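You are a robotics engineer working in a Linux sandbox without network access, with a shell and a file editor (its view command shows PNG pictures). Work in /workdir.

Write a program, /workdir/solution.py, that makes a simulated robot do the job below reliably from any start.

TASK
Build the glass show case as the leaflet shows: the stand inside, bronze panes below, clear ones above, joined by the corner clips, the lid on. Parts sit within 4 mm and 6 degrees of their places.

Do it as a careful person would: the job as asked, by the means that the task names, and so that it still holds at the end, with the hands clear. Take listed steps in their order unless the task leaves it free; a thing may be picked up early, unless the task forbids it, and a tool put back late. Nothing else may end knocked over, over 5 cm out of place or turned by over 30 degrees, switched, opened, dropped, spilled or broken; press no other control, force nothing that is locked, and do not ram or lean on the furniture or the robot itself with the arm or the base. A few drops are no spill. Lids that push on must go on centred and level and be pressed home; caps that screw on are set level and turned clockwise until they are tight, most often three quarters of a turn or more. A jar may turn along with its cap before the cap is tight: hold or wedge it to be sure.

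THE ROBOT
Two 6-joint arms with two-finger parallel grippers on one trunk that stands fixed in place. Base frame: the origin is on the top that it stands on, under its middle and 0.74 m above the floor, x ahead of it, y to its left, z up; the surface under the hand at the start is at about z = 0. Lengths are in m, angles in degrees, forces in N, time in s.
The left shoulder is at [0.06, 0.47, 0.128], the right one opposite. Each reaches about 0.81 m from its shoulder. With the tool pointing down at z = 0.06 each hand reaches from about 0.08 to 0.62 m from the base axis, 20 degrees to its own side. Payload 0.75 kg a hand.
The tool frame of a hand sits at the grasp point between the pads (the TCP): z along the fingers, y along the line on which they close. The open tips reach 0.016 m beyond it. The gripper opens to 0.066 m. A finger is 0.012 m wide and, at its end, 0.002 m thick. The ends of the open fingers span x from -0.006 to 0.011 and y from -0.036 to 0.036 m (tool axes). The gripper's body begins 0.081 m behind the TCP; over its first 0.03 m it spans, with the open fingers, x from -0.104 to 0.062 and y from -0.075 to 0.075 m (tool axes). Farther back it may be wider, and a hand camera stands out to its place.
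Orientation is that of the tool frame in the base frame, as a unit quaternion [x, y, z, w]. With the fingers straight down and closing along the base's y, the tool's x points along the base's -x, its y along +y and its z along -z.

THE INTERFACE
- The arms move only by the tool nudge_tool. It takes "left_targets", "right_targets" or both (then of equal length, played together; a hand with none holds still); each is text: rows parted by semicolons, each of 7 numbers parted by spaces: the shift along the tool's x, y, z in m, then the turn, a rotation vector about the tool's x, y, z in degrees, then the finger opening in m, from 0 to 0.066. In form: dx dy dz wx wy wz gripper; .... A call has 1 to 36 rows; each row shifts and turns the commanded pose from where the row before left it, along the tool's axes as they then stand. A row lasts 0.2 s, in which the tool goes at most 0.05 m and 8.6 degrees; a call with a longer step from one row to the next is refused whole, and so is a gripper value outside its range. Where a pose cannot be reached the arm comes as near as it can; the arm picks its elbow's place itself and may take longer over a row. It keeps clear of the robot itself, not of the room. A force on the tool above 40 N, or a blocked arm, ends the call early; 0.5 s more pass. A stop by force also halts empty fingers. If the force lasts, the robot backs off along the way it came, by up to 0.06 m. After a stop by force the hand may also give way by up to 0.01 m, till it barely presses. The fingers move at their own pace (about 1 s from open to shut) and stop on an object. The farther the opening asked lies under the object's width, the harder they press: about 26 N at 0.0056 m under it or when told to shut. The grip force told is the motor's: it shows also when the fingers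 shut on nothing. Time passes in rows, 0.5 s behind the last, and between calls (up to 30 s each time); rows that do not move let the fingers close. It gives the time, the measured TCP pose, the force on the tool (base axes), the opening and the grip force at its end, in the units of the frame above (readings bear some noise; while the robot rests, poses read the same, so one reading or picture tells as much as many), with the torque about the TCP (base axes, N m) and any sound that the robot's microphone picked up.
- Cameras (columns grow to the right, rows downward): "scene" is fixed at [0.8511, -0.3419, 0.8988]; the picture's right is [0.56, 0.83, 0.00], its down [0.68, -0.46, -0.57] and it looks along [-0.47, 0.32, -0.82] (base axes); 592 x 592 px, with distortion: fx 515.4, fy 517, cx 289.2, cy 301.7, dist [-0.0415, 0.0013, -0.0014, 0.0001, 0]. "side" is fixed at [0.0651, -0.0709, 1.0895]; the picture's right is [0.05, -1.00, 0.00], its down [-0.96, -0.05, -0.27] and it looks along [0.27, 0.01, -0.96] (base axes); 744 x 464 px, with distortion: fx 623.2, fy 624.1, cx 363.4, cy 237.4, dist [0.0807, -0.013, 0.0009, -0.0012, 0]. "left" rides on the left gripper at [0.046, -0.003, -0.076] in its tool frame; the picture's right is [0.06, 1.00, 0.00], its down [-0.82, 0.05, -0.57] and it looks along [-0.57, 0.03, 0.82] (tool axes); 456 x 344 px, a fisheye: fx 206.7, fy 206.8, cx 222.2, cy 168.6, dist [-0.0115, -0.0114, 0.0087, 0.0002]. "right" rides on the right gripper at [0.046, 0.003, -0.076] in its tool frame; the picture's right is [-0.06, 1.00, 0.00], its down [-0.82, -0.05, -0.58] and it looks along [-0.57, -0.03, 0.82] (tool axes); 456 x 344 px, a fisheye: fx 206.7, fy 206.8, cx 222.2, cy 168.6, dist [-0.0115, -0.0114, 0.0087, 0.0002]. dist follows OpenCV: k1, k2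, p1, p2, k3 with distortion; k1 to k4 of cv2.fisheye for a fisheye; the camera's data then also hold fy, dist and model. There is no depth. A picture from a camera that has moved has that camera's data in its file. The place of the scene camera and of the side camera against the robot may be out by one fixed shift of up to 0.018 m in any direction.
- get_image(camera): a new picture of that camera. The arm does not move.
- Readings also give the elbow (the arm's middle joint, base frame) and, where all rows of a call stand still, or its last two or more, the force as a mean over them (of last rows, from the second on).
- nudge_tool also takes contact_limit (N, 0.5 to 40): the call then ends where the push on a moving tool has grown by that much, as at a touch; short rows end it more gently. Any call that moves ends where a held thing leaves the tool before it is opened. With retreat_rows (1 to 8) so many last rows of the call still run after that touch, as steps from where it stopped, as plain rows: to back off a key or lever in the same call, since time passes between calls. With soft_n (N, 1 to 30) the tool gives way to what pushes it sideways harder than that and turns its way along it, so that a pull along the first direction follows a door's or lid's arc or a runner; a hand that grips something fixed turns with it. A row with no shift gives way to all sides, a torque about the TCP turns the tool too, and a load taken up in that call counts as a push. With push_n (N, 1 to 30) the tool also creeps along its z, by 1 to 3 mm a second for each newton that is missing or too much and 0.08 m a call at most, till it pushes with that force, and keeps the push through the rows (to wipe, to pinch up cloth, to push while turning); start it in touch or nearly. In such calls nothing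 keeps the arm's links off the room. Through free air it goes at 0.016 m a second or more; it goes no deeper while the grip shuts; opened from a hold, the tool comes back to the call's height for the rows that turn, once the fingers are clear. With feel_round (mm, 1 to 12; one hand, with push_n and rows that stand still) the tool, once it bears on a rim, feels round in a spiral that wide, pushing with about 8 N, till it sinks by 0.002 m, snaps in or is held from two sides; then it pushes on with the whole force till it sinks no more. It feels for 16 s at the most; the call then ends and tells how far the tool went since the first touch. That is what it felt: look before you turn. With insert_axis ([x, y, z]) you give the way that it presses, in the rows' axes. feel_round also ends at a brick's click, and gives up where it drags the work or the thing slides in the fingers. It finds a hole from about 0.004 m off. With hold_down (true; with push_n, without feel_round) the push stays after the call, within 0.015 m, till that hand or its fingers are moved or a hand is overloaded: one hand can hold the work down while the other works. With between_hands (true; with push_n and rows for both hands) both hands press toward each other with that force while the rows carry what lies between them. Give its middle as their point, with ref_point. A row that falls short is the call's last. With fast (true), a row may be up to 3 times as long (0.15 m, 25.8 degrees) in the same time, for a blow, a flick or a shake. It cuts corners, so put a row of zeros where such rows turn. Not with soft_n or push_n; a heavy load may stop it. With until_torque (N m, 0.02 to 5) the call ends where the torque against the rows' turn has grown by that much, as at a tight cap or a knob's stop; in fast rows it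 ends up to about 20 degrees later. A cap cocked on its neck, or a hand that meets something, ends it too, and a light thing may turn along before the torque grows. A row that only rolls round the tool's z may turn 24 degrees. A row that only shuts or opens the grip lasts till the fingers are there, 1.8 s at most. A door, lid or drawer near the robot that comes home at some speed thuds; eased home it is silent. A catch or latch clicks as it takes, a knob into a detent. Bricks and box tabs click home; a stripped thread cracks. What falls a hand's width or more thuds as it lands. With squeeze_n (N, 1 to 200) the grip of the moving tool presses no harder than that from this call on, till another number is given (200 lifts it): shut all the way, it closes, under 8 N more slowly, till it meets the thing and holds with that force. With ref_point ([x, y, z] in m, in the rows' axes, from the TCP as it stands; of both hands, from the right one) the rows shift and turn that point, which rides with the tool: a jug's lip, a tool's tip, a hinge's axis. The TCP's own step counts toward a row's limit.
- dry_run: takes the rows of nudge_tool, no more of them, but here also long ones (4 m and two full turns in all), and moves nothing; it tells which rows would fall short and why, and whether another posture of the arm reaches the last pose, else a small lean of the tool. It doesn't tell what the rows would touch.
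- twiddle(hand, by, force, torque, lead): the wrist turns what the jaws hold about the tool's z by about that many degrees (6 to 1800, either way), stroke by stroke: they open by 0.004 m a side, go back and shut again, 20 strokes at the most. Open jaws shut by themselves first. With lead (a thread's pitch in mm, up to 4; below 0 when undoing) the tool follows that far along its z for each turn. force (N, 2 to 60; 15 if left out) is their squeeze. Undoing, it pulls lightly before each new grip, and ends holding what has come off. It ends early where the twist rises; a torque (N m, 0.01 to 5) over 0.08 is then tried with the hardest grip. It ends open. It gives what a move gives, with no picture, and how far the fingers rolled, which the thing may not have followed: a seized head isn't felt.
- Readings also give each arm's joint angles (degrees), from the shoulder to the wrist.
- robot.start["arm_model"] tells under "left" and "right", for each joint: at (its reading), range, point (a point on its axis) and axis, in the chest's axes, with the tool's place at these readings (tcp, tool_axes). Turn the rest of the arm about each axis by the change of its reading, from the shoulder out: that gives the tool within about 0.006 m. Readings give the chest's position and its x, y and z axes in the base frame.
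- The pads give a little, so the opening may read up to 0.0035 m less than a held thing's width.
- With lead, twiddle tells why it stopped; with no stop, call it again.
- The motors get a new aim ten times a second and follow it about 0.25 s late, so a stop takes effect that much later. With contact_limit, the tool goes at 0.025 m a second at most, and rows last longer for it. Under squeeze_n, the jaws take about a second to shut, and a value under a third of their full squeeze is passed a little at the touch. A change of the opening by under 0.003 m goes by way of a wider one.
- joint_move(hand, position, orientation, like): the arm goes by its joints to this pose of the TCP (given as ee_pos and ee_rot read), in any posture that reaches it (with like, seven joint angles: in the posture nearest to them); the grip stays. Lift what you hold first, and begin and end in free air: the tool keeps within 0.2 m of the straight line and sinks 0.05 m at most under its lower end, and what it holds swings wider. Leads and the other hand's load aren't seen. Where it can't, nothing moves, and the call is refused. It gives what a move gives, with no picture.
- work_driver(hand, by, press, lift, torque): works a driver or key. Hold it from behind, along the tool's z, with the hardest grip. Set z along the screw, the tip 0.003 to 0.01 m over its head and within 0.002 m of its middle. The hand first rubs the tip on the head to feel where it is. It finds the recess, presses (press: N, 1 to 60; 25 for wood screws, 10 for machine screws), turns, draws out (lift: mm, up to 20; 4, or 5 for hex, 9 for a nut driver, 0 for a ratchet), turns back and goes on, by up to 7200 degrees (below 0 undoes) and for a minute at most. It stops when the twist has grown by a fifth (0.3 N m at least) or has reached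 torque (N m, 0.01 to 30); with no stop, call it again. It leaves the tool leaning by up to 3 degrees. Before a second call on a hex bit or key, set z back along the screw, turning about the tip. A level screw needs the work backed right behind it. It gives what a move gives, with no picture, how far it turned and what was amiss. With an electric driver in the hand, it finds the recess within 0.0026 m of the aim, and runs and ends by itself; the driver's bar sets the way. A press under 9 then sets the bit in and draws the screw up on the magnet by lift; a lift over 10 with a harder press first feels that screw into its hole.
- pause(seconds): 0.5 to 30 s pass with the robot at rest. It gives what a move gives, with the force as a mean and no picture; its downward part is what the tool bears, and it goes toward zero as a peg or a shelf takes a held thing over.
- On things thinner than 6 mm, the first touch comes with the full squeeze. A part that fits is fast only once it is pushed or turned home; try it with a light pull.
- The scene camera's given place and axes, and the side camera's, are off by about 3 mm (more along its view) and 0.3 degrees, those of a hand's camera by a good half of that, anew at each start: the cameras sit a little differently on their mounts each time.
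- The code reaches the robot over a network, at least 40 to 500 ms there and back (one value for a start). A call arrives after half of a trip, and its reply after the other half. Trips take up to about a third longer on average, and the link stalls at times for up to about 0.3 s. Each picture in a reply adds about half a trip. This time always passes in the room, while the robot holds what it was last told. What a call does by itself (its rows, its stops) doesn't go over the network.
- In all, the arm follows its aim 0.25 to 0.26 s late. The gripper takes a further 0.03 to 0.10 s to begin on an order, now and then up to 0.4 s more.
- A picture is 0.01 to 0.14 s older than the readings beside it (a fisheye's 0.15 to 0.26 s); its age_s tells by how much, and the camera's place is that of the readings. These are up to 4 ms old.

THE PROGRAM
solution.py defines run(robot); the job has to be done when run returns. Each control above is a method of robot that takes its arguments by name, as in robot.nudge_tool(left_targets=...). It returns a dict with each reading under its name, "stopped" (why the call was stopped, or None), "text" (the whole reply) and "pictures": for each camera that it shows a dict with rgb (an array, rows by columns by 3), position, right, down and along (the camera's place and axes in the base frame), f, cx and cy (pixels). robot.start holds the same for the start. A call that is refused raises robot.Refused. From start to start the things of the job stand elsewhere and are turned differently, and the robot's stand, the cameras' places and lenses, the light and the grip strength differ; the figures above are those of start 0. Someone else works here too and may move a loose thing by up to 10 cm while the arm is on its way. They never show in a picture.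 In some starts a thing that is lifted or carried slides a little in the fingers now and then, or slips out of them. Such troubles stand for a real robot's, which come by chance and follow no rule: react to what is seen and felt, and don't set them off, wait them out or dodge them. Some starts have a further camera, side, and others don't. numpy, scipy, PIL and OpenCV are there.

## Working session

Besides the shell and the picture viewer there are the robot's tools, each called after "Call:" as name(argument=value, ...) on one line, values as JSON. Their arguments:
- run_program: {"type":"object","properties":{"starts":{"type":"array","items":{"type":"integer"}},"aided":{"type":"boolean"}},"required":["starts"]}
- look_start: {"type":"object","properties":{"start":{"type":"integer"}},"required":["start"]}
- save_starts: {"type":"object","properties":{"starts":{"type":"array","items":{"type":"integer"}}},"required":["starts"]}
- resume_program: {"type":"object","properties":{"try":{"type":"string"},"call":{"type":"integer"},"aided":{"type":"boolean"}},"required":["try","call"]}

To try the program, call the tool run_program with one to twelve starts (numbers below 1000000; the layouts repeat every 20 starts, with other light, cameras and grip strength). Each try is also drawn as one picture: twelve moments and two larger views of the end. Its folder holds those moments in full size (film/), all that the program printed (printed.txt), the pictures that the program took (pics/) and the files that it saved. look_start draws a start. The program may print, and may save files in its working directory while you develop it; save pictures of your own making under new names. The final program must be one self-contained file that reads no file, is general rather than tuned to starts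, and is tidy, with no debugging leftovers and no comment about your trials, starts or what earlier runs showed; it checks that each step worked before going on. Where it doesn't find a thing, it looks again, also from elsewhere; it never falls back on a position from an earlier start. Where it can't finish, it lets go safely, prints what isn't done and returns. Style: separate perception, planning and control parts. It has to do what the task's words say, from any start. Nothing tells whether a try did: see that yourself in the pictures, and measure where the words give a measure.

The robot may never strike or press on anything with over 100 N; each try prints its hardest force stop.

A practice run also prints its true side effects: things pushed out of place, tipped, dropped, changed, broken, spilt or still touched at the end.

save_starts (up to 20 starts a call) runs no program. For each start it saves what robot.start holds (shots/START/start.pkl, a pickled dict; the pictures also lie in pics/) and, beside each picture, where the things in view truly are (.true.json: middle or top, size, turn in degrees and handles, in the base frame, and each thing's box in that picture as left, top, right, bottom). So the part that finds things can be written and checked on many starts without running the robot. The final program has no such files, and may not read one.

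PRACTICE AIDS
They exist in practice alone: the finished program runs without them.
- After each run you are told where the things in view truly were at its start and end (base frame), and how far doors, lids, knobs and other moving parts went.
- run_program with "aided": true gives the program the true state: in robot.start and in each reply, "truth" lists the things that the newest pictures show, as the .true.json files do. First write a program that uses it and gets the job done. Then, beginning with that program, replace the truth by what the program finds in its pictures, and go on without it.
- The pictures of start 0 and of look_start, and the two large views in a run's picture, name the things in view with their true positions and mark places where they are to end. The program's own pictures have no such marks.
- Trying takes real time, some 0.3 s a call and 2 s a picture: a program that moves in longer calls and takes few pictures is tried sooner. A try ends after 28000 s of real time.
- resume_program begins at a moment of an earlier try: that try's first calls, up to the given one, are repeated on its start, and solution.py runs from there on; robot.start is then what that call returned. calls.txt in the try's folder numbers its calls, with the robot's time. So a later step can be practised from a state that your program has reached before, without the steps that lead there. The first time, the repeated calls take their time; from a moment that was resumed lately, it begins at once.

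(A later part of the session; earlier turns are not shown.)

```bash
cd /workdir; cat src/60_planning.py; sed -n 105,304p src/40_shapes.py
```

```text
# ======================================================================================
# Planning: postures and routes
# ======================================================================================

JOINT_TRAVEL = np.array([0.45, 0.45, 0.35, 0.2, 0.25, 0.12])
EASY_LOW, EASY_HIGH = np.radians([-150, -95, 27, -160, 16, -166]), np.radians([150, 65, 165, 160, 119, 166])


def posture(hand, tool):
    """The joints for a tool pose, if they keep clear of the arm's limits and singularities; else None."""
    joints = hand.model.solve(tool)
    return joints if joints is not None and (joints > EASY_LOW).all() and (joints < EASY_HIGH).all() else None


def travel(one, other):
    return np.linalg.norm((one - other) * JOINT_TRAVEL, axis=-1)


class Room:
    """The free space for one hand, at one finger opening and with one load, among fixed obstacles."""

    MARGIN = 16 * MM
    ALLOWANCE = np.array([0, 4, 0, 4, 4, 4, 4, 4, 6, 6, 6]) * MM

    def __init__(self, hand, obstacles, width, load=None):
        self.hand, self.obstacles, self.width, self.load = hand, obstacles, width, load

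    def gaps(self, joints):
        """The distances of the arm's and the load's pieces from the obstacles and from the arm itself."""
        links = self.hand.model.links(joints)
        limbs = union([TURRET.at(links[0])] + [limb.at(links[index]) for index, limb in LIMBS])
        gaps = [outline(links, self.width).gaps(self.obstacles) - self.ALLOWANCE[:, None], FRONT.at(links[6]).gaps(limbs) + 12 * MM]
        if self.load is not None:
            gaps.append(self.load.at(links[6]).gaps(union([self.obstacles, limbs])))
        return np.concatenate([gap.ravel() for gap in gaps])

    def clearance(self, joints):
        return self.gaps(joints).min()

    def route(self, start, goal):
        """Joint waypoints from start to goal, by way of a lazily checked road map; None if there is no way."""
        ends = np.minimum(self.gaps(start), self.gaps(goal))
        needed = np.minimum(self.MARGIN, ends - 0.25 * np.abs(ends) - 0.5 * MM)
        downs = np.array([self.hand.arm.tool(joints)[2, :3] for joints in (start, goal)])
        sway = np.arccos(np.clip(downs[0] @ downs[1], -1, 1)) + 50 * DEG

        def free(joints):
            down = self.hand.arm.tool(joints)[2, :3]
            steady = self.load is None or np.arccos(np.clip(downs @ down, -1, 1)).sum() < sway
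            return steady and (self.gaps(joints) > needed).all()

        @functools.lru_cache(maxsize=None)
        def passable(one, other):
            count = int(travel(nodes[one], nodes[other]) / 0.012) + 2
            shares = sorted(range(1, count), key=lambda k: -(k & -k))
            return all(free(nodes[one] + (nodes[other] - nodes[one]) * share / count) for share in shares)

        nodes, tools = [start, goal], [self.hand.model.tool(start + share * (goal - start)) for share in (0, 1, 0.5, 0.25, 0.75)]
        straight = [nudged(tools[0], share * offset(*tools[:2])) for share in (0.2, 0.4, 0.6, 0.8)]
        for batch in ((), self.waypoints(tools), self.waypoints(straight), self.strays(start, goal)):
            nodes += [joints for joints in batch if joints is not None and free(joints)]
            path = shortest_path(travel(np.array(nodes)[:, None], np.array(nodes)) + 0.05, passable)
            if path is not None:
                return [nodes[index] for index in path[1:]]
        return None

    def drawn_back(self, tool, rise, pull):
        """A tool pose, but higher and nearer to the shoulder."""
        inward = unit((apply(self.hand.model.base(), self.hand.arm.shoulder) - tool[:3, 3]) * (1, 1, 0))
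        return shift(*(rise * EZ + pull * inward)) @ tool

    def waypoints(self, tools):
        for tool, rise, pull in itertools.product(tools, (0, 0.04, 0.09, 0.15, 0.23), (0, 0.06, 0.14, 0.24)):
            if rise + pull > 0:
                yield posture(self.hand, self.drawn_back(tool, rise, pull))

    def strays(self, start, goal):
        random = np.random.default_rng(0)
        for _ in range(260):
            shares = np.clip(random.uniform(-0.4, 1.4) + random.normal(0, (0, 0, 0, 0.2, 0.2, 0.5)), 0, 1)
            size = random.uniform(0.1, 1)
            tool = self.drawn_back(self.hand.model.tool(start + shares * (goal - start)), *size * random.uniform((0, -0.05), (0.3, 0.25)))
            yield posture(self.hand, nudged(tool, size * random.normal(0, mm_deg(60, 60, 10, 12, 12, 20))))


def shortest_path(lengths, passable):
    """The nodes from node 0 to node 1; edges are only checked once they lie on the shortest way."""
    while True:
        before = dijkstra(lengths, indices=1, return_predecessors=True)[1]
        if before[0] < 0:
            return None
        path = [0]
        while path[-1] != 1:
            path.append(before[path[-1]])
        blocked = next((edge for edge in zip(path, path[1:]) if not passable(*sorted(edge))), None)
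        if blocked is None:
            return path
        lengths[blocked] = lengths[blocked[::-1]] = 0


def tool_looking(eye, target, roll):
    """The tool pose whose camera lies at eye and sees the target just beyond the fingertips."""
    along = unit(target - eye)
    side = unit(np.cross(along, EZ + 0.01 * EX))
    rotation = np.c_[np.cross(side, along), side, along] @ rot(EZ, roll) @ rot(EY, 17 * DEG)
    return frame(rotation, eye) @ shift(-0.0465, 0, 0.0764)


def vantages(hand, room, target, distances, elevations, turns=16):
    """Free postures from which the hand's camera looks at the target, each with the effort of going there."""
    for distance, elevation, k in itertools.product(distances, elevations, range(turns)):
        eye = target + distance * rot(EZ, 2 * np.pi * k / turns) @ rot(EY, -elevation * DEG) @ EX
        postures = (posture(hand, tool_looking(eye, target, roll * DEG)) for roll in (0, 90, 180, 270))
        efforts = [(travel(joints, hand.joints) + 0.12 * awkwardness(joints), joints) for joints in postures if joints is not None]
        yield from itertools.islice((way for way in cheapest_first(efforts) if room.clearance(way[1]) > room.MARGIN), 1)


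def cheapest_first(ways):
    return sorted(ways, key=lambda way: way[0])


    places: its poses in the finished case. twins: the turns that leave it as it is. rests: how it can lie about,
    the way it is built in first. keys: the points that enter first, depth: how far they enter, and binds: how firmly
    it holds a neighbour along its axes. slack: how far it may be off its place once it is built in. play: how much
    wider than the part the fingers open, and off_centre: how far from the planned point they may hold it.
    """

    opaque = True
    round_grip = False
    twins = [np.eye(4)]
    rests = tints = ()
    depth = 14 * MM
    binds = np.ones(3)
    play, leeway, off_centre = 20 * MM, 1.8 * MM, 7 * MM
    usual_support, swell = 0.38, 0
    in_hand = mm_deg(2, 0.6, 2, 1.5, 3, 1)
    sliding, slides = mm_deg(2, 0, 2, 0, 3, 0), (0, 8)

    def apart(self, pose, other):
        """By how much two poses differ, at the point where they differ most."""
        points = self.body.points
        return min(np.linalg.norm(apply(pose @ twin, points) - apply(other, points), axis=1).max() for twin in self.twins)

    def makeshift(self, grip):
        """Whether a grip only serves to set the part down elsewhere or another way up."""
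        return grip.width != self.grips[0].width

    def drawback(self, grip):
        return float(self.makeshift(grip))

    def entry(self, attempt):
        """Relative to its place: the pose in which it comes to the opening, how far it dips, and its way on."""
        return Entry(shift(0, 0, self.depth), 7 * MM, [])


class Stand(Shape):
    """Its origin is the middle of its foot's underside."""

    name = "stand"
    round_grip = True
    lathed = Lathed([(15, 0), (15, 20), (8, 26), (8, 50), (22, 56), (22, 68)])
    body = union([cylinder(15, 0, 24), cylinder(8, 24, 50, 6), cylinder(22.3, 52, 68)])
    solid = lathed.body
    twins = [turn(EZ, k * 15 * DEG) for k in range(24)]
    places = [shift(0, 0, 27 * MM)]
    depth = 16 * MM
    rests = [np.eye(4), resting(solid, turn(EY, 82.9 * DEG)), resting(solid, turn(EY, np.pi))]
    turns = (10, 360, 10)
    tints, darkest = [BRASS], 0
    grips = turned_grips(grips_at((0, 0, 60), EY, -EZ, (0, 15, 30, 45, 60, 82), 44)
                         + grips_at((0, 0, 57), EY, -EZ, (128, 140), 44) + grips_at((0, 0, 38), EY, -EZ, (64, 83), 16), twins)
    keys = ring(12, 0, 4) * MM
    slack = mm_deg(0.3, 0.3, 0.3, 0.7, 0.7, 0.01)

    def marks(self, eye):
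        return self.lathed.marks(eye) + eye.circle(15 * MM, 20 * MM, ANY, 0.7) + eye.circle(22 * MM, 68 * MM, ANY, 0.4)

    def entry(self, attempt):
        """It dips in with one side of its foot and wobbles, so that the hole's rim centres it."""
        def leaning(bearing, back, sunk):
            heading = turn(EZ, (100 * attempt + bearing) * DEG)
            return heading @ shift(-back * MM, 0, self.depth - sunk * MM) @ turn(EY, 6 * DEG) @ inverse(heading)

        wobble = [leaning(bearing, 0, 3) for bearing in range(0, 241, 60)]
        return Entry(leaning(0, 1, -1.6), 3 * MM, wobble + [shift(0, 0, self.depth - 7.5 * MM)])


class Pane(Shape):
    """Its origin is the middle of its lower edge, its y its normal."""

    opaque = False
    body = solid = box((-54.5, 54.5), (-2.25, 2.25), (0, 109))
    edges = apply(shift(0, 0, 54.5 * MM) @ turn(EX, np.pi / 2), np.r_[square(54.5, 2.25), square(54.5, -2.25)])
    twins = QUARTERS[::2]
    grips = turned_grips(grips_at((0, 0, 77), EY, -EZ, (0, 12, 24), 5) + grips_at((22, 0, 77), EY, -EZ, (20, 30, 42), 5)
                         + grips_at((0, 0, 92), EY, -EZ, (0, 15, 30), 5) + grips_at((5, 0, 95), EY, -EZ, (42,), 5)
                         + grips_at((22, 0, 94), EY, -EZ, (30, 42, 52), 5) + grips_at((36, 0, 93), EY, -EZ, (52, 61, 70), 5), twins)
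    keys = np.array([(-54.5, 0, 0), (54.5, 0, 0)]) * MM
    binds = np.array([0.3, 1, 1])
    in_hand = mm_deg(2, 0.4, 2, 0.45, 3, 0.5)
    in_rack = mm_deg(1.2, 0.7, 0.3, 1.4, 0.15, 0.4)
    sliding, slides = mm_deg(5, 0, 5, 0, 2, 0), (0, 16, 28)
    usual_support, swell = 0.55, 0.8
    play = 12 * MM

    def __init__(self, name, rim_contrast, quarters, level, depth, slack):
        self.name, self.rim_contrast, self.depth, self.slack = name, rim_contrast, depth * MM, slack
        self.places = [QUARTERS[k] @ shift(0, WALL_LINE, level * MM) for k in quarters]

    def marks(self, eye):
        return eye.outline(eye.lines(self.edges, contrast=self.rim_contrast, weights=0.5), self.body)

    def drawback(self, grip):
        """Held near its upper edge, it leaves the fingers after a short slide."""
        return 1.5 * (apply(grip.tool, PAD)[2] > 85 * MM)

    def entry(self, attempt):
        """It goes in with one corner first, slides up to the end of the gap, and then comes level."""
        side, across = (-1) ** attempt, (0, 0, 1.5, -1.5)[attempt % 4] * MM

        def slanted(angle, beyond, sunk):
            corner = shift(side * beyond * MM, across, self.depth - sunk * MM)
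            return corner @ about(side * self.keys[1], turn(EY, side * angle * DEG))

        return Entry(slanted(4, -3, 0), 5 * MM, [slanted(4, 2.5, 5), slanted(0, 1.5, 8)])


class PaneEdgeOn:
    """A pane as the hand that holds it sees it: a strip, whose ends tell most about how it lies."""

    ENDS = np.array([[(x, y, z) for y in (-1.6, 1.6)] for x, z in corners((-54.5, 54.5), (0, 109))]) * MM

    def __init__(self, pane):
        self.pane = pane

    def marks(self, eye):
        return self.pane.marks(eye) + eye.outline(eye.lines(self.ENDS, weights=7), self.pane.body)


class Clip(Shape):
    """Its origin is the middle of its post; its slotted arms run along x and y."""

    name = "clip"
    CUE = cue(WHITE, 1, -0.2, 0.25)
    SWAP = frame(np.array([[0.0, 1, 0], [1, 0, 0], [0, 0, -1]]))
    WALL = [(5.7, 15.5), (4.7, 15.5), (2.8, 11), (2.8, -11), (4.7, -15.5), (5.7, -15.5)]
    arm = union([hull([(x, side * y, z) for x in (5, 23.6) for y, z in wall]) for wall in [WALL] for side in (1, -1)]
                + [box((5, 23.6), (-3, 3), (-1.5, 1.5))])
    solid = union([box((-5.7, 5.7), (-5.7, 5.7), (-15.5, 15.5)), arm, arm.at(SWAP)])
    body = union([box((-5.7, 23.6), (-5.7, 5.7), (-15.5, 15.5)), box((-5.7, 5.7), (-5.7, 23.6), (-15.5, 15.5))])
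    twins = [np.eye(4), SWAP]
    places = [quarter @ shift(-WALL_LINE, -WALL_LINE, 138 * MM) for quarter in QUARTERS]
    rests = [resting(body, np.eye(4)), resting(body, turn(EX, np.pi / 2)), resting(body, turn(EX, -np.pi / 2)),
             resting(body, turn(EX, np.pi / 2) @ turn(EZ, -135 * DEG))]
    turns = (360, 360, 360, 360)
    tints, darkest = [GREY], 0.27
    grips = turned_grips(grips_at((17.5, 0, 5), EY, -EZ, (0, 15, 30, 45, 60), 11.4)
                         + grips_at((17.5, 0, -5), EY, EZ, (0, -15, -30, -45, -60), 11.4)
                         + grips_at((17.5, 0, 0), EY, -EX, (0,), 11.4)
                         + grips_at((9, 0, 4), EX, -EZ, (36, 45, 54, 63), 29.3)
                         + grips_at((9, 0, -4), EX, EZ, (-36, -45, -54, -63), 29.3)
                         + grips_at((7.4, 7.4, 7), unit(EX - EY), -EZ, (38, 45, 54, 63), 41.4)
                         + grips_at((-1.8, -1.8, 0), EZ, unit(EX + EY), (0, 22, 45), 31), twins)
    keys = np.array([(16, 0, -15.5), (0, 16, -15.5)]) * MM
    slack = mm_deg(1.5, 1.5, 0.4, 1, 1, 1)
    play, off_centre = 16 * MM, 4.5 * MM

    def __init__(self):
        walls = np.array([[(y * side, z) for y, z in self.WALL] for side in (1, -1)])
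        ends = np.concatenate([np.full((2, 6, 1), 23.6), walls], 2)
        lines = [np.stack([ends, np.roll(ends, 1, 1)], 2), np.stack([ends, ends - (17.9, 0, 0)], 2),
                 [[(x, -5.7, z), (x, 5.7, z)] for x, z in corners((-5.7, 5.7), (-15.5, 15.5))],
                 [[(23.6, -2.8, z), (23.6, 2.8, z)] for z in (-1.5, 1.5)]]
        lines = np.concatenate([np.reshape(group, (-1, 2, 3)) for group in lines]) * MM
        upright = np.array([[(x, x, -15.5), (x, x, 15.5)] for x in (-5.7, 5.7)]) * MM
        self.edges = np.r_[lines, apply(self.SWAP, lines), upright]

    def marks(self, eye):
        return eye.outline(eye.lines(self.edges, contrast=self.CUE), self.solid, creases=0.6)

    def entry(self, attempt):
        """It starts a little outside its place, so that the post clears the panes' ends; later attempts scan around that."""
        outside = np.array([(1, 1), (1.9, 0.3), (1, 1), (0.3, 1.9), (2.1, 2.1), (-0.2, -0.2)])[attempt % 6] * MM
        return Entry(shift(*-outside, self.depth), 7.5 * MM, [])


class Lid(Shape):
    """Its origin is the middle of its skirt's lower edge."""

    name = "lid"
    round_grip = True
    knob = Lathed([(12, 28), (12, 42.5)])
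    plate = union([box((-76, 76), (-76, 76), (8.3, 18)), box((-70.5, 70.5), (-70.5, 70.5), (0, 8.3))])
    body = solid = union([plate, cylinder(12, 18, 43)])
    twins = QUARTERS
    places = [shift(0, 0, 240 * MM)]
    rests = [np.eye(4)]
    turns = (90,)
    tints, darkest = [BROWN, BRASS], 0
    grips = turned_grips(grips_at((0, 0, 34), EY, -EZ, (0, 15, 30, 45), 24), Stand.twins)
    keys = np.array([apply(quarter, (61, 0, 0)) for quarter in QUARTERS]) * MM
    depth = 8 * MM
    slack = mm_deg(2, 2, 0.5, 0.5, 0.5, 1)

    def marks(self, eye):
        edges = eye.lines(np.r_[square(76, 18), square(76, 8.3), square(70.5, 0)], contrast=cue(BROWN, 0.6, 0.5))
        return eye.outline(edges, self.plate) + self.knob.marks(eye)

    def entry(self, attempt):
        """It dips a little, and comes level on the rest of its way."""
        return Entry(shift(0, 0, self.depth), 5 * MM, [np.eye(4)])


BENCH, STAND, CLIP, LID = Bench(), Stand(), Clip(), Lid()
BRONZE = Pane("bronze pane", cue(AMBER, 1, 0.4, 0.2), (2, 0, 3, 1), 27.3, 15.7, mm_deg(0.5, 0.35, 0.2, 0.3, 0.1, 0.2))
CLEAR = Pane("clear pane", cue(AQUA, 1, 0.15, 0.2), (0, 2, 3, 1), 139, 14.5, mm_deg(1.2, 1.5, 0.4, 1.8, 0.3, 0.7))
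BUILD_ORDER = (STAND, BRONZE, CLIP, CLEAR, LID)
RACK_SLOTS = [(shape, shift((5 + 42 * index) * MM, side * 175 * MM, BOARD_TOP) @ turn(EZ, np.pi / 2))
              for shape, side in ((BRONZE, 1), (CLEAR, -1)) for index in range(4)]
```

```bash
cd /workdir; ls runs | tail -80 | tr '\n' ' '; cat dev/slides.py; sed -n 1,104p src/40_shapes.py; grep -n "PAD" src/*.py | head
```

```text
016_start84 017_start23 018_start300 018_start301 018_start302 018_start303 018_start304 018_start305 018_start306 018_start308 018_start309 018_start310 018_start312 018_start319 019_start321 019_start324 019_start325 019_start327 019_start328 019_start331 019_start333 019_start334 019_start335 019_start336 019_start337 019_start338 020_start340 020_start341 020_start342 020_start345 020_start346 020_start348 020_start349 020_start350 020_start352 020_start354 020_start359 020_start362 021_start361 021_start363 021_start364 021_start367 021_start368 021_start371 021_start373 021_start375 021_start376 021_start377 021_start378 021_start382 022_start400 022_start401 022_start402 022_start404 022_start406 022_start408 022_start409 022_start410 022_start412 022_start414 022_start417 022_start419 023_start423 023_start425 023_start427 023_start431 023_start433 023_start435 024_start340 024_start352 024_start362 024_start368 024_start406 024_start414 024_start419 024_start435 024_start441 024_start445 024_start447 024_start458 # true slides of held things between calls, along gravity
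exec(open('dev/lib.py').read())
for d in sorted(glob.glob('runs/'+sys.argv[1])):
    L=load(d);pl=np.array([t for l in L for t in (l[2].get('truth') or []) if t['name']=='case plinth'][0]['centre'])*(1,1,0)
    ROBOT=Replay(L,0);b=[b for tag,i,b in snaps(d) if tag=='advance'];B=thaw(b[len(b)//2])[0]
    tr={};
    for l in open(d+'/trace.txt'):
        w=l.split()
        if w[1] in('moved','stroked,','lined'): tr[int(w[0])]=' '.join(w[1:4]+w[-1:])
    for h in B.hands:
        prev=None;age=0
        for i,l in enumerate(L):
            r=l[2]
            if l[0]!='nudge_tool' or not r.get('truth'): continue
            w=r[h.side+'_width'];ff=r[h.side+'_finger_force']
            tool=h.model.tool(h.arm.read(r));pad=apply(tool,PAD)
            T=[(np.linalg.norm(np.array(t['centre'])-pl-pad),t) for t in r['truth'] if t['name'] in('bronze pane','clear pane','corner clip','display stand','case lid')]
            if ff<8 or not T: prev=None;continue
            if prev is None:
                _,t=min(T,key=lambda x:x[0]);prev=(t['name'],apply(inverse(tool),np.array(t['centre'])-pl),pad,r['clock']);t0=r['clock'];z0=pad[2];continue
            C=[np.array(t['centre'])-pl for _,t in T if t['name']==prev[0]]
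            exp=apply(tool,prev[1])
            if not C: continue
            c=min(C,key=lambda c:np.linalg.norm(c-exp));e=(c-exp)/MM
            if e[2]<-4.5 and e[2]>-45 and np.hypot(*e[:2])<25 or w<.001:
                print(d[-3:],i,h.side[0],prev[0],'moved',e.round(),'w %.1f'%(w/MM),'after %.0fs'%(r['clock']-t0),tr.get(i,''))
            prev=None if w<.001 else (prev[0],apply(inverse(tool),c),pad,r['clock'])
# ======================================================================================
# The things: their shapes (in mm), their edges as cameras see them, and how they are held and fitted
# ======================================================================================

QUARTERS = [turn(EZ, k * np.pi / 2) for k in range(4)]
NORMALS = np.array([quarter[:3, 0] for quarter in QUARTERS])
BOARD_TOP, PLINTH_TOP, WALL_LINE = 15 * MM, 43 * MM, 61 * MM

Grip = collections.namedtuple("Grip", "tool width")
Entry = collections.namedtuple("Entry", "touch dip path")


def square(reach, height, length=None):
    """The four sides of a square about the z axis, in the order of NORMALS."""
    length = reach if length is None else length
    return np.array([apply(quarter, [(reach, -length, height), (reach, length, height)]) for quarter in QUARTERS]) * MM


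def grips_at(point, closing, approach, tilts, width):
    """Grips on one point, leaning about the closing line, with the camera on either side."""
    ways = [(rot(closing, tilt * DEG) @ approach, side * closing) for tilt in tilts for side in (1, -1)]
    return [Grip(frame(np.c_[np.cross(y, z), y, z], np.array(point) * MM) @ shift(*-PAD), width * MM) for z, y in ways]


def turned_grips(grips, turns):
    return [Grip(pose @ grip.tool, grip.width) for pose in turns for grip in grips]


def resting(body, pose):
    """The pose lowered until the body stands on z = 0, centred over the origin."""
    points = apply(pose, body.points)
    return shift(*-(points.max(0) + points.min(0))[:2] / 2, -points[:, 2].min()) @ pose


class Bench:
    """What stays put: the table and what is around it, the board with the plinth and the racks, and the leaflet."""

    BOARD = ((-135, 195), (-420, 420), (0, 15))
    plinth = box((-82, 82), (-82, 82), (15, 43))
    racks = union([box((-12, 149), (132 * side, 218 * side), (15, 31)) for side in (1, -1)])
    leaflet = hull([(x, y, z) for x, z in ((200, 0), (345, 270), (410, 270), (410, 0)) for y in (-570, -95)])
    table = box((-900, 900), (-1200, 1200), (-50, 0))
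    walls = union([box((-900, 900), (-800, -608), (0, 1200)), box((420, 600), (-800, 900), (0, 1200)),
                   box((100, 600), (660, 900), (0, 1200))])
    fittings = union([box((-97, 97), (-97, 97), (15, 25)), plinth, racks, leaflet])
    hiders = union([box(*BOARD), plinth, racks, leaflet])
    body = union([table, block(*BOARD), fittings, walls])
    TABLE = np.array([0.385, 0.595])
    RIM = np.array([(195, -420, 15), (195, 420, 15), (-135, 420, 15), (-135, -420, 15)]) * MM

    def marks(self, eye):
        rim = np.stack([self.RIM, np.roll(self.RIM, -1, 0)], 1)
        toward = NORMALS @ eye.point
        far = toward < (self.RIM * NORMALS).sum(1)
        marks = eye.lines(rim[far], NORMALS[far], cue(TAN, 0.4, -0.8))
        far, near = toward < 0.082, toward > 0.09
        marks += eye.lines(square(82, 43)[far], NORMALS[far], BRIGHTER)
        marks += eye.lines(square(82, 43)[near], NORMALS[near], ANY, 0.2)
        marks += eye.lines(square(82, 25, 56)[near], NORMALS[near], BRIGHTER, 0.2)
        marks += eye.lines(square(54.7, 43), NORMALS, cue(GREEN, 1), 0.3)
        marks += eye.lines(square(64.6, 43, 55), NORMALS, BRIGHTER, 0.3)
        return marks + eye.circle(15.2 * MM, PLINTH_TOP, ANY, 0.5)


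class Fingers:
    """The two edges of each finger that the hand's own camera sees against the background."""

    EDGES = np.array([[(-3.36, 0.46, 10.9), (-24.25, 6.26, -46.6)], [(8.36, 2.83, 14.4), (14.2, 15.1, -14.3)]]) * MM
    OUTWARD = np.array([(-1, -1, 0), (0, 1, 1)])

    def __init__(self, width):
        self.edges = self.EDGES + EY * width / 2

    def marks(self, eye):
        mirror = np.array([1, -1, 1])
        return eye.lines([self.edges, self.edges * mirror], np.r_[self.OUTWARD, self.OUTWARD * mirror], BRIGHTER)


class Lathed:
    """A round brass piece, from the radii and heights of its profile."""

    CUE = cue(BRASS, 0.8, -0.2, 0.4)

    def __init__(self, profile):
        self.profile = np.array(profile, float)
        self.body = self.solid(32)

    def solid(self, count):
        rings = [ring(radius, height, count) for radius, height in self.profile]
        return union([hull(np.r_[low, high]) for low, high in zip(rings, rings[1:])])

    def marks(self, eye):
        bearing, distance = np.arctan2(eye.point[1], eye.point[0]), np.hypot(*eye.point[:2]) / MM
        sides = [[rot(EZ, bearing + side * np.arccos(min(1, low[0] / distance))) @ (low[0], 0, end[1]) for end in (low, high)]
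                 for low, high in zip(self.profile, self.profile[1:]) if low[0] == high[0] for side in (1, -1)]
        marks = eye.lines(np.array(sides) * MM, contrast=self.CUE)
        for radius, height in self.profile * MM:
            marks += eye.circle(radius, height, self.CUE)
        return eye.outline(marks, self.body)


class Shape:
    """A kind of part.

src/20_robot.py:7:PAD = np.array([2.7, 0, 11]) * MM
src/40_shapes.py:22:    return [Grip(frame(np.c_[np.cross(y, z), y, z], np.array(point) * MM) @ shift(*-PAD), width * MM) for z, y in ways]
src/40_shapes.py:198:        return 1.5 * (apply(grip.tool, PAD)[2] > 85 * MM)
src/55_search.py:202:        pose = tool @ shift(*tool[2, :3] * (-1, 0, -1) * slid * MM) @ about(PAD, turn(EY, turned * DEG)) @ hand.hold
src/55_search.py:212:        step = offset(tool @ shift(*PAD), slip.pose @ inverse(findings[part].pose) @ tool @ shift(*PAD))
src/70_control.py:76:        pad, actual = grip.tool @ shift(*PAD), inverse(pose) @ self.tool() @ shift(*PAD)
src/70_control.py:80:        self.part, self.grip, self.hold = part, grip, inverse(pad @ motion(slip) @ shift(*-PAD))
src/70_control.py:100:        return np.linalg.norm(apply(inverse(self.hold), PAD) - apply(self.grip.tool, PAD))
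src/70_control.py:119:        return spread_about(self.part.pose, self.tool() @ shift(*PAD), self.part.shape.in_hand + slid)
src/70_control.py:208:        if np.linalg.norm(self.misses(tools[-1], PAD)) > tolerance + 9 * MM:
```

```bash
cd /workdir; cat dev/logger.py; cat dev/hooks.py; cat dev/mk.sh
```

```text
def _pack(r):
    r = dict(r)
    if r.get('pictures'):
        r['pictures'] = {c: dict(p, rgb=cv2.imencode('.png', np.asarray(p['rgb']))[1]) for c, p in r['pictures'].items()}
    return r
class Logged:
    def __init__(s, robot):
        s._r = robot; s.start = robot.start; s.Refused = robot.Refused; s.log = [('start', {}, _pack(robot.start), 0)]; s.truth = robot.start.get('truth') or []
        s.snaps = []; s.lines = []; s.t0 = time.time()
    def __getattr__(s, name):
        def call(**kw):
            t = time.time(); r = getattr(s._r, name)(**kw); s.log.append((name, kw, _pack(r), time.time() - t))
            if r.get('truth'): s.truth = r['truth']
            return r
        return call
    def save(s):
        pickle.dump(s.log, open('log.pkl', 'wb')); pickle.dump(s.snaps, open('snaps.pkl', 'wb')); open('trace.txt', 'w').write('\n'.join(s.lines) + '\n')
def say(*a, loud=False):
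    line = '%d ' % (len(ROBOT.log) - 1) + ' '.join(str(x) for x in a); ROBOT.lines.append(line)
    if loud: print(line)
def snap(tag, *o): ROBOT.snaps.append((tag, len(ROBOT.log) - 1, freeze(o)))
def r1(v): return ' '.join('%.1f' % x for x in np.ravel(v))
def _looked(s, v, hand):
    v.index = len(ROBOT.log) - 1
    if not v.located: say('  unlocated', hand.side)
def _found(s, r, hand, v, noise):
    v.located = r
    if r and noise[0] > 2 * MM: say('  RELOCATED', hand.side, loud=True)
wrap(Sight, 'find_camera', None, _found)
def _measured(s, r, views, guesses, *a):
    for p, f in r.items():
        ref = guesses[p][0]
        say('   meas', p.shape.name, 'sup %.2f n %d' % (f.support, f.count), 'd', r1(motion_of(inverse(ref) @ f.pose) / U6))
def _surveyed(s, seat, hand, place):
    p = hand.part
    say('  survey keys', ' | '.join(r1(k) for k in (apply(inverse(seat) @ p.pose, p.shape.keys) - p.shape.keys) / MM), 'rot', r1(motion_of(inverse(seat) @ p.pose)[3:] / DEG), 'seat', r1(offset(place, seat) / U6), 'w %.1f' % (hand.width / MM))
def _fetch(s, part, hand, grip):
    tool = part.pose @ grip.tool
    say('FETCH', part.shape.name, hand.side, 'from', r1(part.pose[:3, 3] / MM), 'rest', part.rest() if part.shape.rests else '-', 'lean %.0f' % np.degrees(np.arccos(-tool[2, 2].clip(-1, 1))), 't %.0f' % (time.time() - ROBOT.t0))
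def _deliver(s, part, t):
    say('DELIVER', t.hand.side, 'to', r1(t.goal[:3, 3] / MM), 'final' if t.final else 'regrip', 'cost %.1f' % t.cost, 'lean %.0f' % np.degrees(np.arccos(-(t.goal @ t.grip.tool)[2, 2].clip(-1, 1))))
def _held(s, r, hand, *a):
    say('   hold', r1(motion_of(shift(*-PAD) @ hand.hold @ hand.grip.tool @ shift(*PAD)) / U6))
wrap(Builder, 'deliver', _deliver)
wrap(Builder, 'measure_held', None, _held)
wrap(Search, 'judge', None, lambda s, r, *a: say('   judged', s.shape.name, '%.2f' % r[0], r1(r[1][:3, 3] / MM)))
wrap(Builder, 'check', None, lambda s, r, p: say('CHECKED', p.shape.name, r1(offset(p.place, p.pose) / U6)))
wrap(Builder, 'explore', None, lambda s, r: say('EXPLORED', ' | '.join(p.shape.name + ' ' + r1(p.pose[:3, 3] / MM) for p in s.world.parts[8:])))
wrap(Sight, 'look', lambda s, *a: snap('look', s, *a), _looked)
wrap(Sight, 'measure', lambda s, *a: snap('measure', s, *a), _measured)
wrap(Builder, 'survey', None, _surveyed)
wrap(Builder, 'fetch', _fetch)
for _n in ('advance', 'insert', 'let_go', 'pass_over', 'true_up', 'recover', 'search', 'finish'): wrap(Builder, _n, (lambda n: lambda s, *a: (snap(n, s, *a), say(n) if n != 'advance' else 0))(_n))
def _lined(s, r, tool, pts, tol):
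    g = s.nearest(tool, pts); st = np.where(np.arange(6) == 1, g, s.joints)
    say('   lined', ' | '.join(r1(m) for m in s.misses(tool, pts, st)[:2] / MM), 'rot', r1(offset(s.model.tool(st), tool)[3:] / DEG))
wrap(Hand, 'line_up', None, _lined)
wrap(Hand, 'play', None, lambda s, r, path, free: say('   moved', s.side[0], len(path), 'off', r1(offset(s.model.tool(path[-1]), s.tool()) / U6), '' if free else 'contact'))
wrap(Hand, 'stroke', None, lambda s, r, h, p: say('   stroked, above aim by %.1f' % ((apply(s.tool(), p)[2] - h) / MM), 'at', r1(apply(s.tool(), p) / MM)))
wrap(Builder, 'enter', lambda s, *a: snap('enter', s, *a), lambda s, r, *a: say('  ENTERED' if r else '  FAILED'))
wrap(Builder, 'watch', None, lambda s, r, h, pose, *a: say('  watcher at', r1((s.other(h).model.camera(s.other(h).joints)[:3, 3] - pose[:3, 3]) / MM)))
_ti = Trouble.__init__
def _tinit(s, *a):
    _ti(s, *a)
    if 'ROBOT' in globals(): say('TROUBLE', *a)
Trouble.__init__ = _tinit
_run = run
def run(robot):
    global ROBOT
    ROBOT = r = Logged(robot); t = time.time()
    try: _run(r)
    except Exception: traceback.print_exc(file=sys.stdout, limit=-4)
    finally:
        r.save(); print('calls', len(r.log) - 1, 'real %.0f in calls %.0f' % (time.time() - t, sum(l[3] for l in r.log)))
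_sop = slide_of_pane
def slide_of_pane(view, hand):
    r = _sop(view, hand); say('  slide', r / MM, loud=r > 0); return r
import pickle, io, time, traceback, sys, base64, zlib
np.set_printoptions(precision=2, suppress=True, linewidth=200)
U6 = mm_deg(1, 1, 1, 1, 1, 1)
class _P(pickle.Pickler):
    def persistent_id(s, o):
        if isinstance(o, type) and globals().get(o.__name__) is o: return ('g', o.__name__)
        if isinstance(o, Shape): return ('g', [k for k in ('STAND', 'BRONZE', 'CLIP', 'CLEAR', 'LID') if globals()[k] is o][0])
        if o is globals().get('ROBOT', 0): return ('g', 'ROBOT')
        if isinstance(o, np.ndarray) and o.ndim == 3 and o.size > 100000: return ('none',)
class _U(pickle.Unpickler):
    def persistent_load(s, p): return globals()[p[1]] if p[0] == 'g' else None
def freeze(o):
    f = io.BytesIO(); _P(f, 4).dump(o); return zlib.compress(f.getvalue(), 1)
def thaw(b): return _U(io.BytesIO(zlib.decompress(b))).load()
def wrap(cls, name, before=None, after=None):
    old = getattr(cls, name)
    def new(s, *a, **k):
        if before: before(s, *a)
        r = old(s, *a, **k)
        if after: after(s, r, *a)
        return r
    setattr(cls, name, new)
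#!/bin/bash
# usage: mk.sh extra1.py extra2.py ...
cd /workdir; cat src/*.py dev/hooks.py "$@" dev/logger.py > solution.py; python3 -c "
import ast;ast.parse(open('solution.py').read())"
```

```bash
cd /workdir; (timeout 500 python3 dev/slides.py "02[01]_*" 2>&1 | grep pane | head -70)
```

```text
340 429 r clear pane moved [ -4.  -9. -36.] w 0.1 after 2s 
345 56 r bronze pane moved [-2.  1. -5.] w 4.4 after 7s moved r 18 -0.0
348 79 l bronze pane moved [ 1.  2. -5.] w 4.4 after 13s moved l 24 0.0
352 365 r clear pane moved [  3.  -4. -36.] w 0.1 after 2s 
354 99 l bronze pane moved [ 0.  0. -7.] w 4.2 after 2s moved l 5 -0.0
362 476 r clear pane moved [  0.  -0. -22.] w 4.2 after 2s moved r 5 -0.3
362 478 r clear pane moved [-46.  52. -88.] w 0.0 after 13s 
368 229 l bronze pane moved [ 0.  0. -6.] w 4.2 after 173s 
368 395 r clear pane moved [  74.   -6. -138.] w 0.1 after 14s 
371 375 r clear pane moved [-0.  0. -7.] w 4.5 after 9s moved r 18 -0.1
373 425 r clear pane moved [ 0.  1. -7.] w 4.4 after 12s moved r 34 0.5
375 280 r clear pane moved [-0. -1. -7.] w 4.6 after 26s moved r 62 -0.2
375 338 r clear pane moved [-1. -0. -5.] w 4.1 after 8s moved r 15 0.2
382 328 r clear pane moved [ 3.  1. -5.] w 4.4 after 21s moved r 53 -0.2
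```

```bash
cd /workdir; for s in 400 406 414 419; do echo == $s; cat runs/022_start$s/printed.txt; done; ls runs/022_start414 runs/022_start414/film; ls runs/022_start414/pics | wc -l
```

```text
== 400
Setback: the stand slipped out of the left hand.
The show case is built.
== 406
Setback: the clip lay badly in the fingers.
Setback: the clear pane slipped out of the right hand.
Setback: the right arm cannot reach that far.
Setback: there is no way to move the clear pane.
The show case is built.
== 414
Setback: the bronze pane slipped out of the right hand.
Setback: the clear pane lay badly in the fingers.
Giving up: a clear pane cannot be found.
Not built in: 4 x clear pane, 1 x lid.
== 419
Setback: the clip has slid in the fingers.
Setback: the right arm: stopped in row 10 (right hand): the held thing left the tool; the commanded pose is now the measured one.
The show case is built.
runs/022_start414:
calls.txt
film
film.png
pics
printed.txt
solution.py

runs/022_start414/film:
00_0s.png
01_33s.png
02_86s.png
03_122s.png
04_166s.png
05_231s.png
06_291s.png
07_373s.png
08_475s.png
09_604s.png
10_752s.png
11_916s.png
278
```

```bash
cd /workdir; (timeout 550 python3 dev/slides.py "024_*" 2>&1 | head -70)
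```

```text
340 122 l bronze pane moved [ 1. -0. -5.] w 4.1 after 10s moved l 22 -0.1
368 467 r case lid moved [ -1.  -1. -34.] w 0.0 after 3s 
368 486 r case lid moved [ 2.  1. -5.] w 24.5 after 9s moved r 22 -0.2
414 321 r clear pane moved [ -0. -15. -36.] w 4.3 after 2s moved r 5 -0.2
419 253 l corner clip moved [ -6.  -1. -15.] w 10.6 after 2s moved l 5 0.3
435 410 r clear pane moved [ 0. -0. -5.] w 4.2 after 46s 
```

```bash
cd /workdir; (timeout 550 python3 dev/slides.py "02[01]_*" 2>&1 | grep -v pane | head -70); grep -v "judged\|meas " runs/021_start368/trace.txt | awk '$1>=385 && $1<=400'
```

```text
345 445 r case lid moved [ 1.  1. -6.] w 24.4 after 9s moved r 21 0.1
348 351 l corner clip moved [ 1.  2. -6.] w 27.7 after 11s moved l 30 0.4
349 439 r case lid moved [ -30.  -75. -170.] w 0.1 after 8s 
350 27 l display stand moved [ -3.   2. -35.] w 0.1 after 3s 
371 481 r case lid moved [ -18.  -79. -170.] w 0.0 after 7s 
386 CHECKED clip -0.4 -0.2 0.2 0.5 -0.1 -0.7
386 FETCH clear pane right from 5.0 -175.0 15.0 rest - lean 30 t 1956
387    moved r 27 off 0.7 0.1 -0.4 0.1 -0.2 0.1 
389    moved r 7 off 1.0 0.6 1.7 0.0 -0.2 0.6 
390    moved r 1 off 1.1 -0.0 0.8 0.0 -0.3 0.3 
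392    moved r 5 off -0.5 -0.8 -1.1 -0.1 -0.0 0.0 
393 DELIVER right to 0.0 61.0 139.0 final cost 1.0 lean 30
393 insert
394    moved l 21 off 1.7 0.5 0.7 -0.1 -0.1 -0.2 
397 TROUBLE the right arm: stopped in row 10 (right hand): the held thing left the tool; the commanded pose is now the measured one
397 recover
398 search
399    moved r 19 off -0.1 -0.8 -0.1 0.2 -0.2 0.1 
```

```bash
cd /workdir; grep -h " slide " runs/024_*/trace.txt | awk '{print $3}' | sort | uniq -c; cat dev/slidetest.py; cat dev/ed.py; sed -n 185,237p src/55_search.py; sed -n 60,130p src/50_world.py
```

```text
     92 0.0
      1 30.0
      2 5.0
# usage: slidetest.py glob step : two-view in-hand measures, as logged and with a synthetic slide
exec(open('dev/lib.py').read())
if os.environ.get('X'): exec(os.environ['X'])
TR={'stand':'display stand','clip':'corner clip','lid':'case lid'}
CEN={'stand':(0,0,.034),'clip':(.009,.009,0),'lid':(0,0,.0215)}
step=int(sys.argv[2]);rng=np.random.default_rng(1);res=collections.defaultdict(list);k=0
for d in sorted(glob.glob('runs/'+sys.argv[1])):
    L=load(d);pl=np.array([t for l in L for t in (l[2].get('truth') or []) if t['name']=='case plinth'][0]['centre'])*(1,1,0);last=None
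    for tag,i,b in snaps(d):
        if tag!='measure' or i==last: continue
        ROBOT=Replay(L,i);S,views,guesses,*rest=thaw(b);p=next(iter(guesses))
        if p.holder is None or len(views)<2 and isinstance(p.shape,Pane): continue
        last=i;k+=1
        if k%step: continue
        for v in views: refill(v,L)
        T=[t for v in views for t in (L[v.index][2].get('truth') or []) if t['name']==TR.get(p.shape.name,p.shape.name)]
        err=lambda f:min([np.linalg.norm(np.array(t['centre'])-pl-apply(f.pose,CEN.get(p.shape.name,(0,0,.0545)))) for t in T],default=np.nan)/MM
        h=p.holder;others={q:g for q,g in guesses.items() if q is not p};f0=S.measure(views,guesses,*rest)[p]
        t0=time.time();f1=measure_in_hand(S,views,h,others)[p];t1=time.time()-t0
        big=isinstance(p.shape,Pane);sl=rng.uniform(0,20 if big else 6);tu=rng.normal(0,6 if big else 10)
        tool=h.tool();hold=inverse(tool)@f1.pose
        h.hold=shift(*tool[2,:3]*(1,0,1)*sl*MM)@about(PAD,turn(EY,tu*DEG))@hold;h.carry()
        f2=measure_in_hand(S,views,h,others)[p]
        e=[err(f) for f in (f0,f1,f2)];res[p.shape.name].append(e+[t1]+list(FITS[-1].x[:2]*p.shape.swell))
        if max(e[1:])>4 or e[0]>4: print(d[-3:],i,p.shape.name,len(views),'err %.0f %.0f %.0f'%tuple(e),'sup %.2f %.2f %.2f'%(f0.support,f1.support,f2.support),'slid %.0f %.0f'%(sl,tu),flush=True)
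for n,v in res.items(): v=np.array(v);print(n,len(v),'bad',(v[:,:3]>4).sum(0),'median',np.nanmedian(v,0).round(2))
def sub(f,a,b,n=1):
    import glob
    f=glob.glob('/workdir/src/%s*'%f)[0] if f.isdigit() else f
    s=open(f).read(); assert a in s,(f,a); open(f,'w').write(s.replace(a,b) if n==0 else s.replace(a,b,n))
def between(f,a,b,new):
    import glob
    f=glob.glob('/workdir/src/%s*'%f)[0] if f.isdigit() else f
    s=open(f).read();i=s.index(a);j=len(s) if b is None else s.index(b,i);open(f,'w').write(s[:i]+new+s[j:])
    """The pose of a part that is about to be picked up, from a picture taken just above it; None if it is not there."""
    if part.shape.rests and part.level() < BOARD_TOP + 5 * MM:
        merit, pose = Search(sight, [Clues(view, sight.world.known([part]))], part.shape).judge(part.pose)
        return pose if merit > Search.CONVINCING or part.found_again else None
    found = sight.measure([view], {part: (part.pose, np.diag(part.shape.in_rack if part.racked else part.shape.slack))}, 14)[part]
    return found.pose if found.support > 0.35 else part.pose


def measure_in_hand(sight, views, hand, others):
    """Fits a held part, and others with it. The part may have slid or turned between the pads, even by a lot."""
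    part, tool = hand.part, views[0].pose @ inverse(hand.model.seat())
    hand.grasp(part, hand.grip, part.pose)

    def fit(pose, reach):
        return sight.measure(views, {part: (pose, hand.spread_of_part()), **others}, reach)

    def scan(slid, turned):
        pose = tool @ shift(*tool[2, :3] * (-1, 0, -1) * slid * MM) @ about(PAD, turn(EY, turned * DEG)) @ hand.hold
        return sight.measure(views, {part: (pose, hand.spread_of_part(part.shape.sliding))}, 30)[part]

    def clarity(found):
        """The hand's own camera sees a pane edge on, and cannot tell whether it has slid."""
        support, count = found.in_last_view if isinstance(part.shape, Pane) else (found.support, found.count)
        return support * count / (count + 4)

    def gain(slip):
        """A slip has to show the more plainly the larger it is, above all if it is not the way that things fall."""
        step = offset(tool @ shift(*PAD), slip.pose @ inverse(findings[part].pose) @ tool @ shift(*PAD))
        size = np.linalg.norm(step / mm_deg(3, 3, 6, 8, 8, 8))
        return clarity(slip) - clarity(findings[part]) - 0.04 + 0.15 * np.expm1(-size ** 2)

    holds = [hand.hold] + [inverse(hand.grip.tool)] * int(hand.off_centre() > 4 * MM)
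    findings = max((fit(tool @ hold, 16) for hold in holds), key=lambda each: clarity(each[part]))
    slips = [scan(4, 0)]
    if max(clarity(findings[part]), clarity(slips[0])) < part.shape.usual_support:
        slips += [scan(slid, turned) for slid in part.shape.slides for turned in (-36, -18, 0, 18, 36)]
    slip = max(slips, key=gain)
    return fit(slip.pose, 9) if gain(slip) > 0 else findings


def slide_of_pane(view, hand):
    """How far a held pane has slid down between the pads, from the picture of that hand's camera."""
    shape, camera = PaneEdgeOn(hand.part.shape), hand.model.camera(hand.joints)
    spread = hand.spread_of_part() * (0.8, 0.8, 0.8, 1, 0.4, 1)

    def support(drop):
        pose = raised(hand.part.pose, -drop)
        return Fit(lambda x: [Sighting(view, shape, camera, pose @ motion(spread @ x[:6]), Pane.swell * x[6])], 7,
                   lambda x: None, (9, 3), 2000).support()[0]

    return max(np.arange(0, 40, 5) * MM, key=lambda drop: support(drop) - 0.03 * (drop > 0))



    def __init__(self, base):
        self.base = base
        self.parts = [Part(shape, pose, racked=True) for shape, pose in RACK_SLOTS]
        self.untouched, self.forgotten = set(self.parts), []
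        self.unexplored = [self.ANYWHERE]

    def landmarks(self):
        return [(BENCH, np.eye(4))] + [(part.shape, part.pose) for part in self.parts if part in self.untouched]

    def obstacles(self, without=()):
        parts = [part.body() for part in self.parts if part not in without]
        return union([BENCH.body, TRUNK.at(self.base)] + parts + self.unexplored)

    def hiders(self, without=()):
        parts = [part.solid() for part in self.parts if part.shape.opaque and part not in without]
        return union([BENCH.hiders, TRUNK.at(self.base)] + parts)

    def known(self, without=()):
        """Everything that may be seen on the board and the table, apart from the robot's arms."""
        parts = [part.solid() for part in self.parts if part not in without]
        return union([BENCH.fittings, union([TRUNK, FEET]).at(self.base)] + parts)

    def spare(self, shape):
        return [part for part in self.parts if part.shape is shape and part.place is None]

    def lacks(self, shape):
        return sum(part.shape is shape for part in self.parts) < len(shape.places)

    def lacking(self):
        return [shape for shape in BUILD_ORDER if self.lacks(shape)]

    def forget(self, part):
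        """Gives up what is known of a part. Until it is found, it may be where it was, below that, or lie anywhere."""
        points = part.body().points
        self.parts.remove(part)
        self.forgotten.append(part)
        self.unexplored += [self.ANYWHERE, hull(np.r_[points, points * (1, 1, 0)] / MM)]

    def forgotten_at(self, shape, pose):
        return [part for part in self.forgotten if part.shape is shape and shape.apart(part.pose, pose) < 7 * MM]

    def add(self, part):
        for earlier in self.forgotten_at(part.shape, part.pose):
            part.failures, part.found_again = earlier.failures, True
        self.parts.append(part)

    def free_slots(self):
        taken = [part.pose[:3, 3] for part in self.parts if part.racked]
        return [pose for _, pose in RACK_SLOTS if all(np.abs(pose[:3, 3] - other).max() > 0.02 for other in taken)]

    def lying_near(self, part, distance):
        """The other loose parts within some distance of one, the nearest first."""
        gaps = {other: other.body().gaps(part.body()).min() for other in self.parts if other.shape.rests and other.place is None}
        return [other for other in sorted(gaps, key=gaps.get) if other is not part and gaps[other] < distance]

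    def next_shape(self):
        return next((shape for shape in BUILD_ORDER if self.open_places(shape)), None)

    def built(self):
        return [part for part in self.parts if part.place is not None]

    def open_places(self, shape):
        taken = [part.place[:3, 3] for part in self.built() if part.shape is shape]
        return [place for place in shape.places if all(np.abs(place[:3, 3] - other).max() > MM for other in taken)]

    def bearers(self, shape, place):
        """The built-in parts that a part goes into or onto at this place, each with the key that meets it."""
        return [(part, key) for key in apply(place, shape.keys) for part in self.built() if part.shape is not shape
                and shape.body.at(place).gaps(part.shape.body.at(part.place)).min() < 2 * MM
                and part.shape.body.at(part.place).hides(key, key[None] + MM * EZ, 3 * MM)[0]]
```

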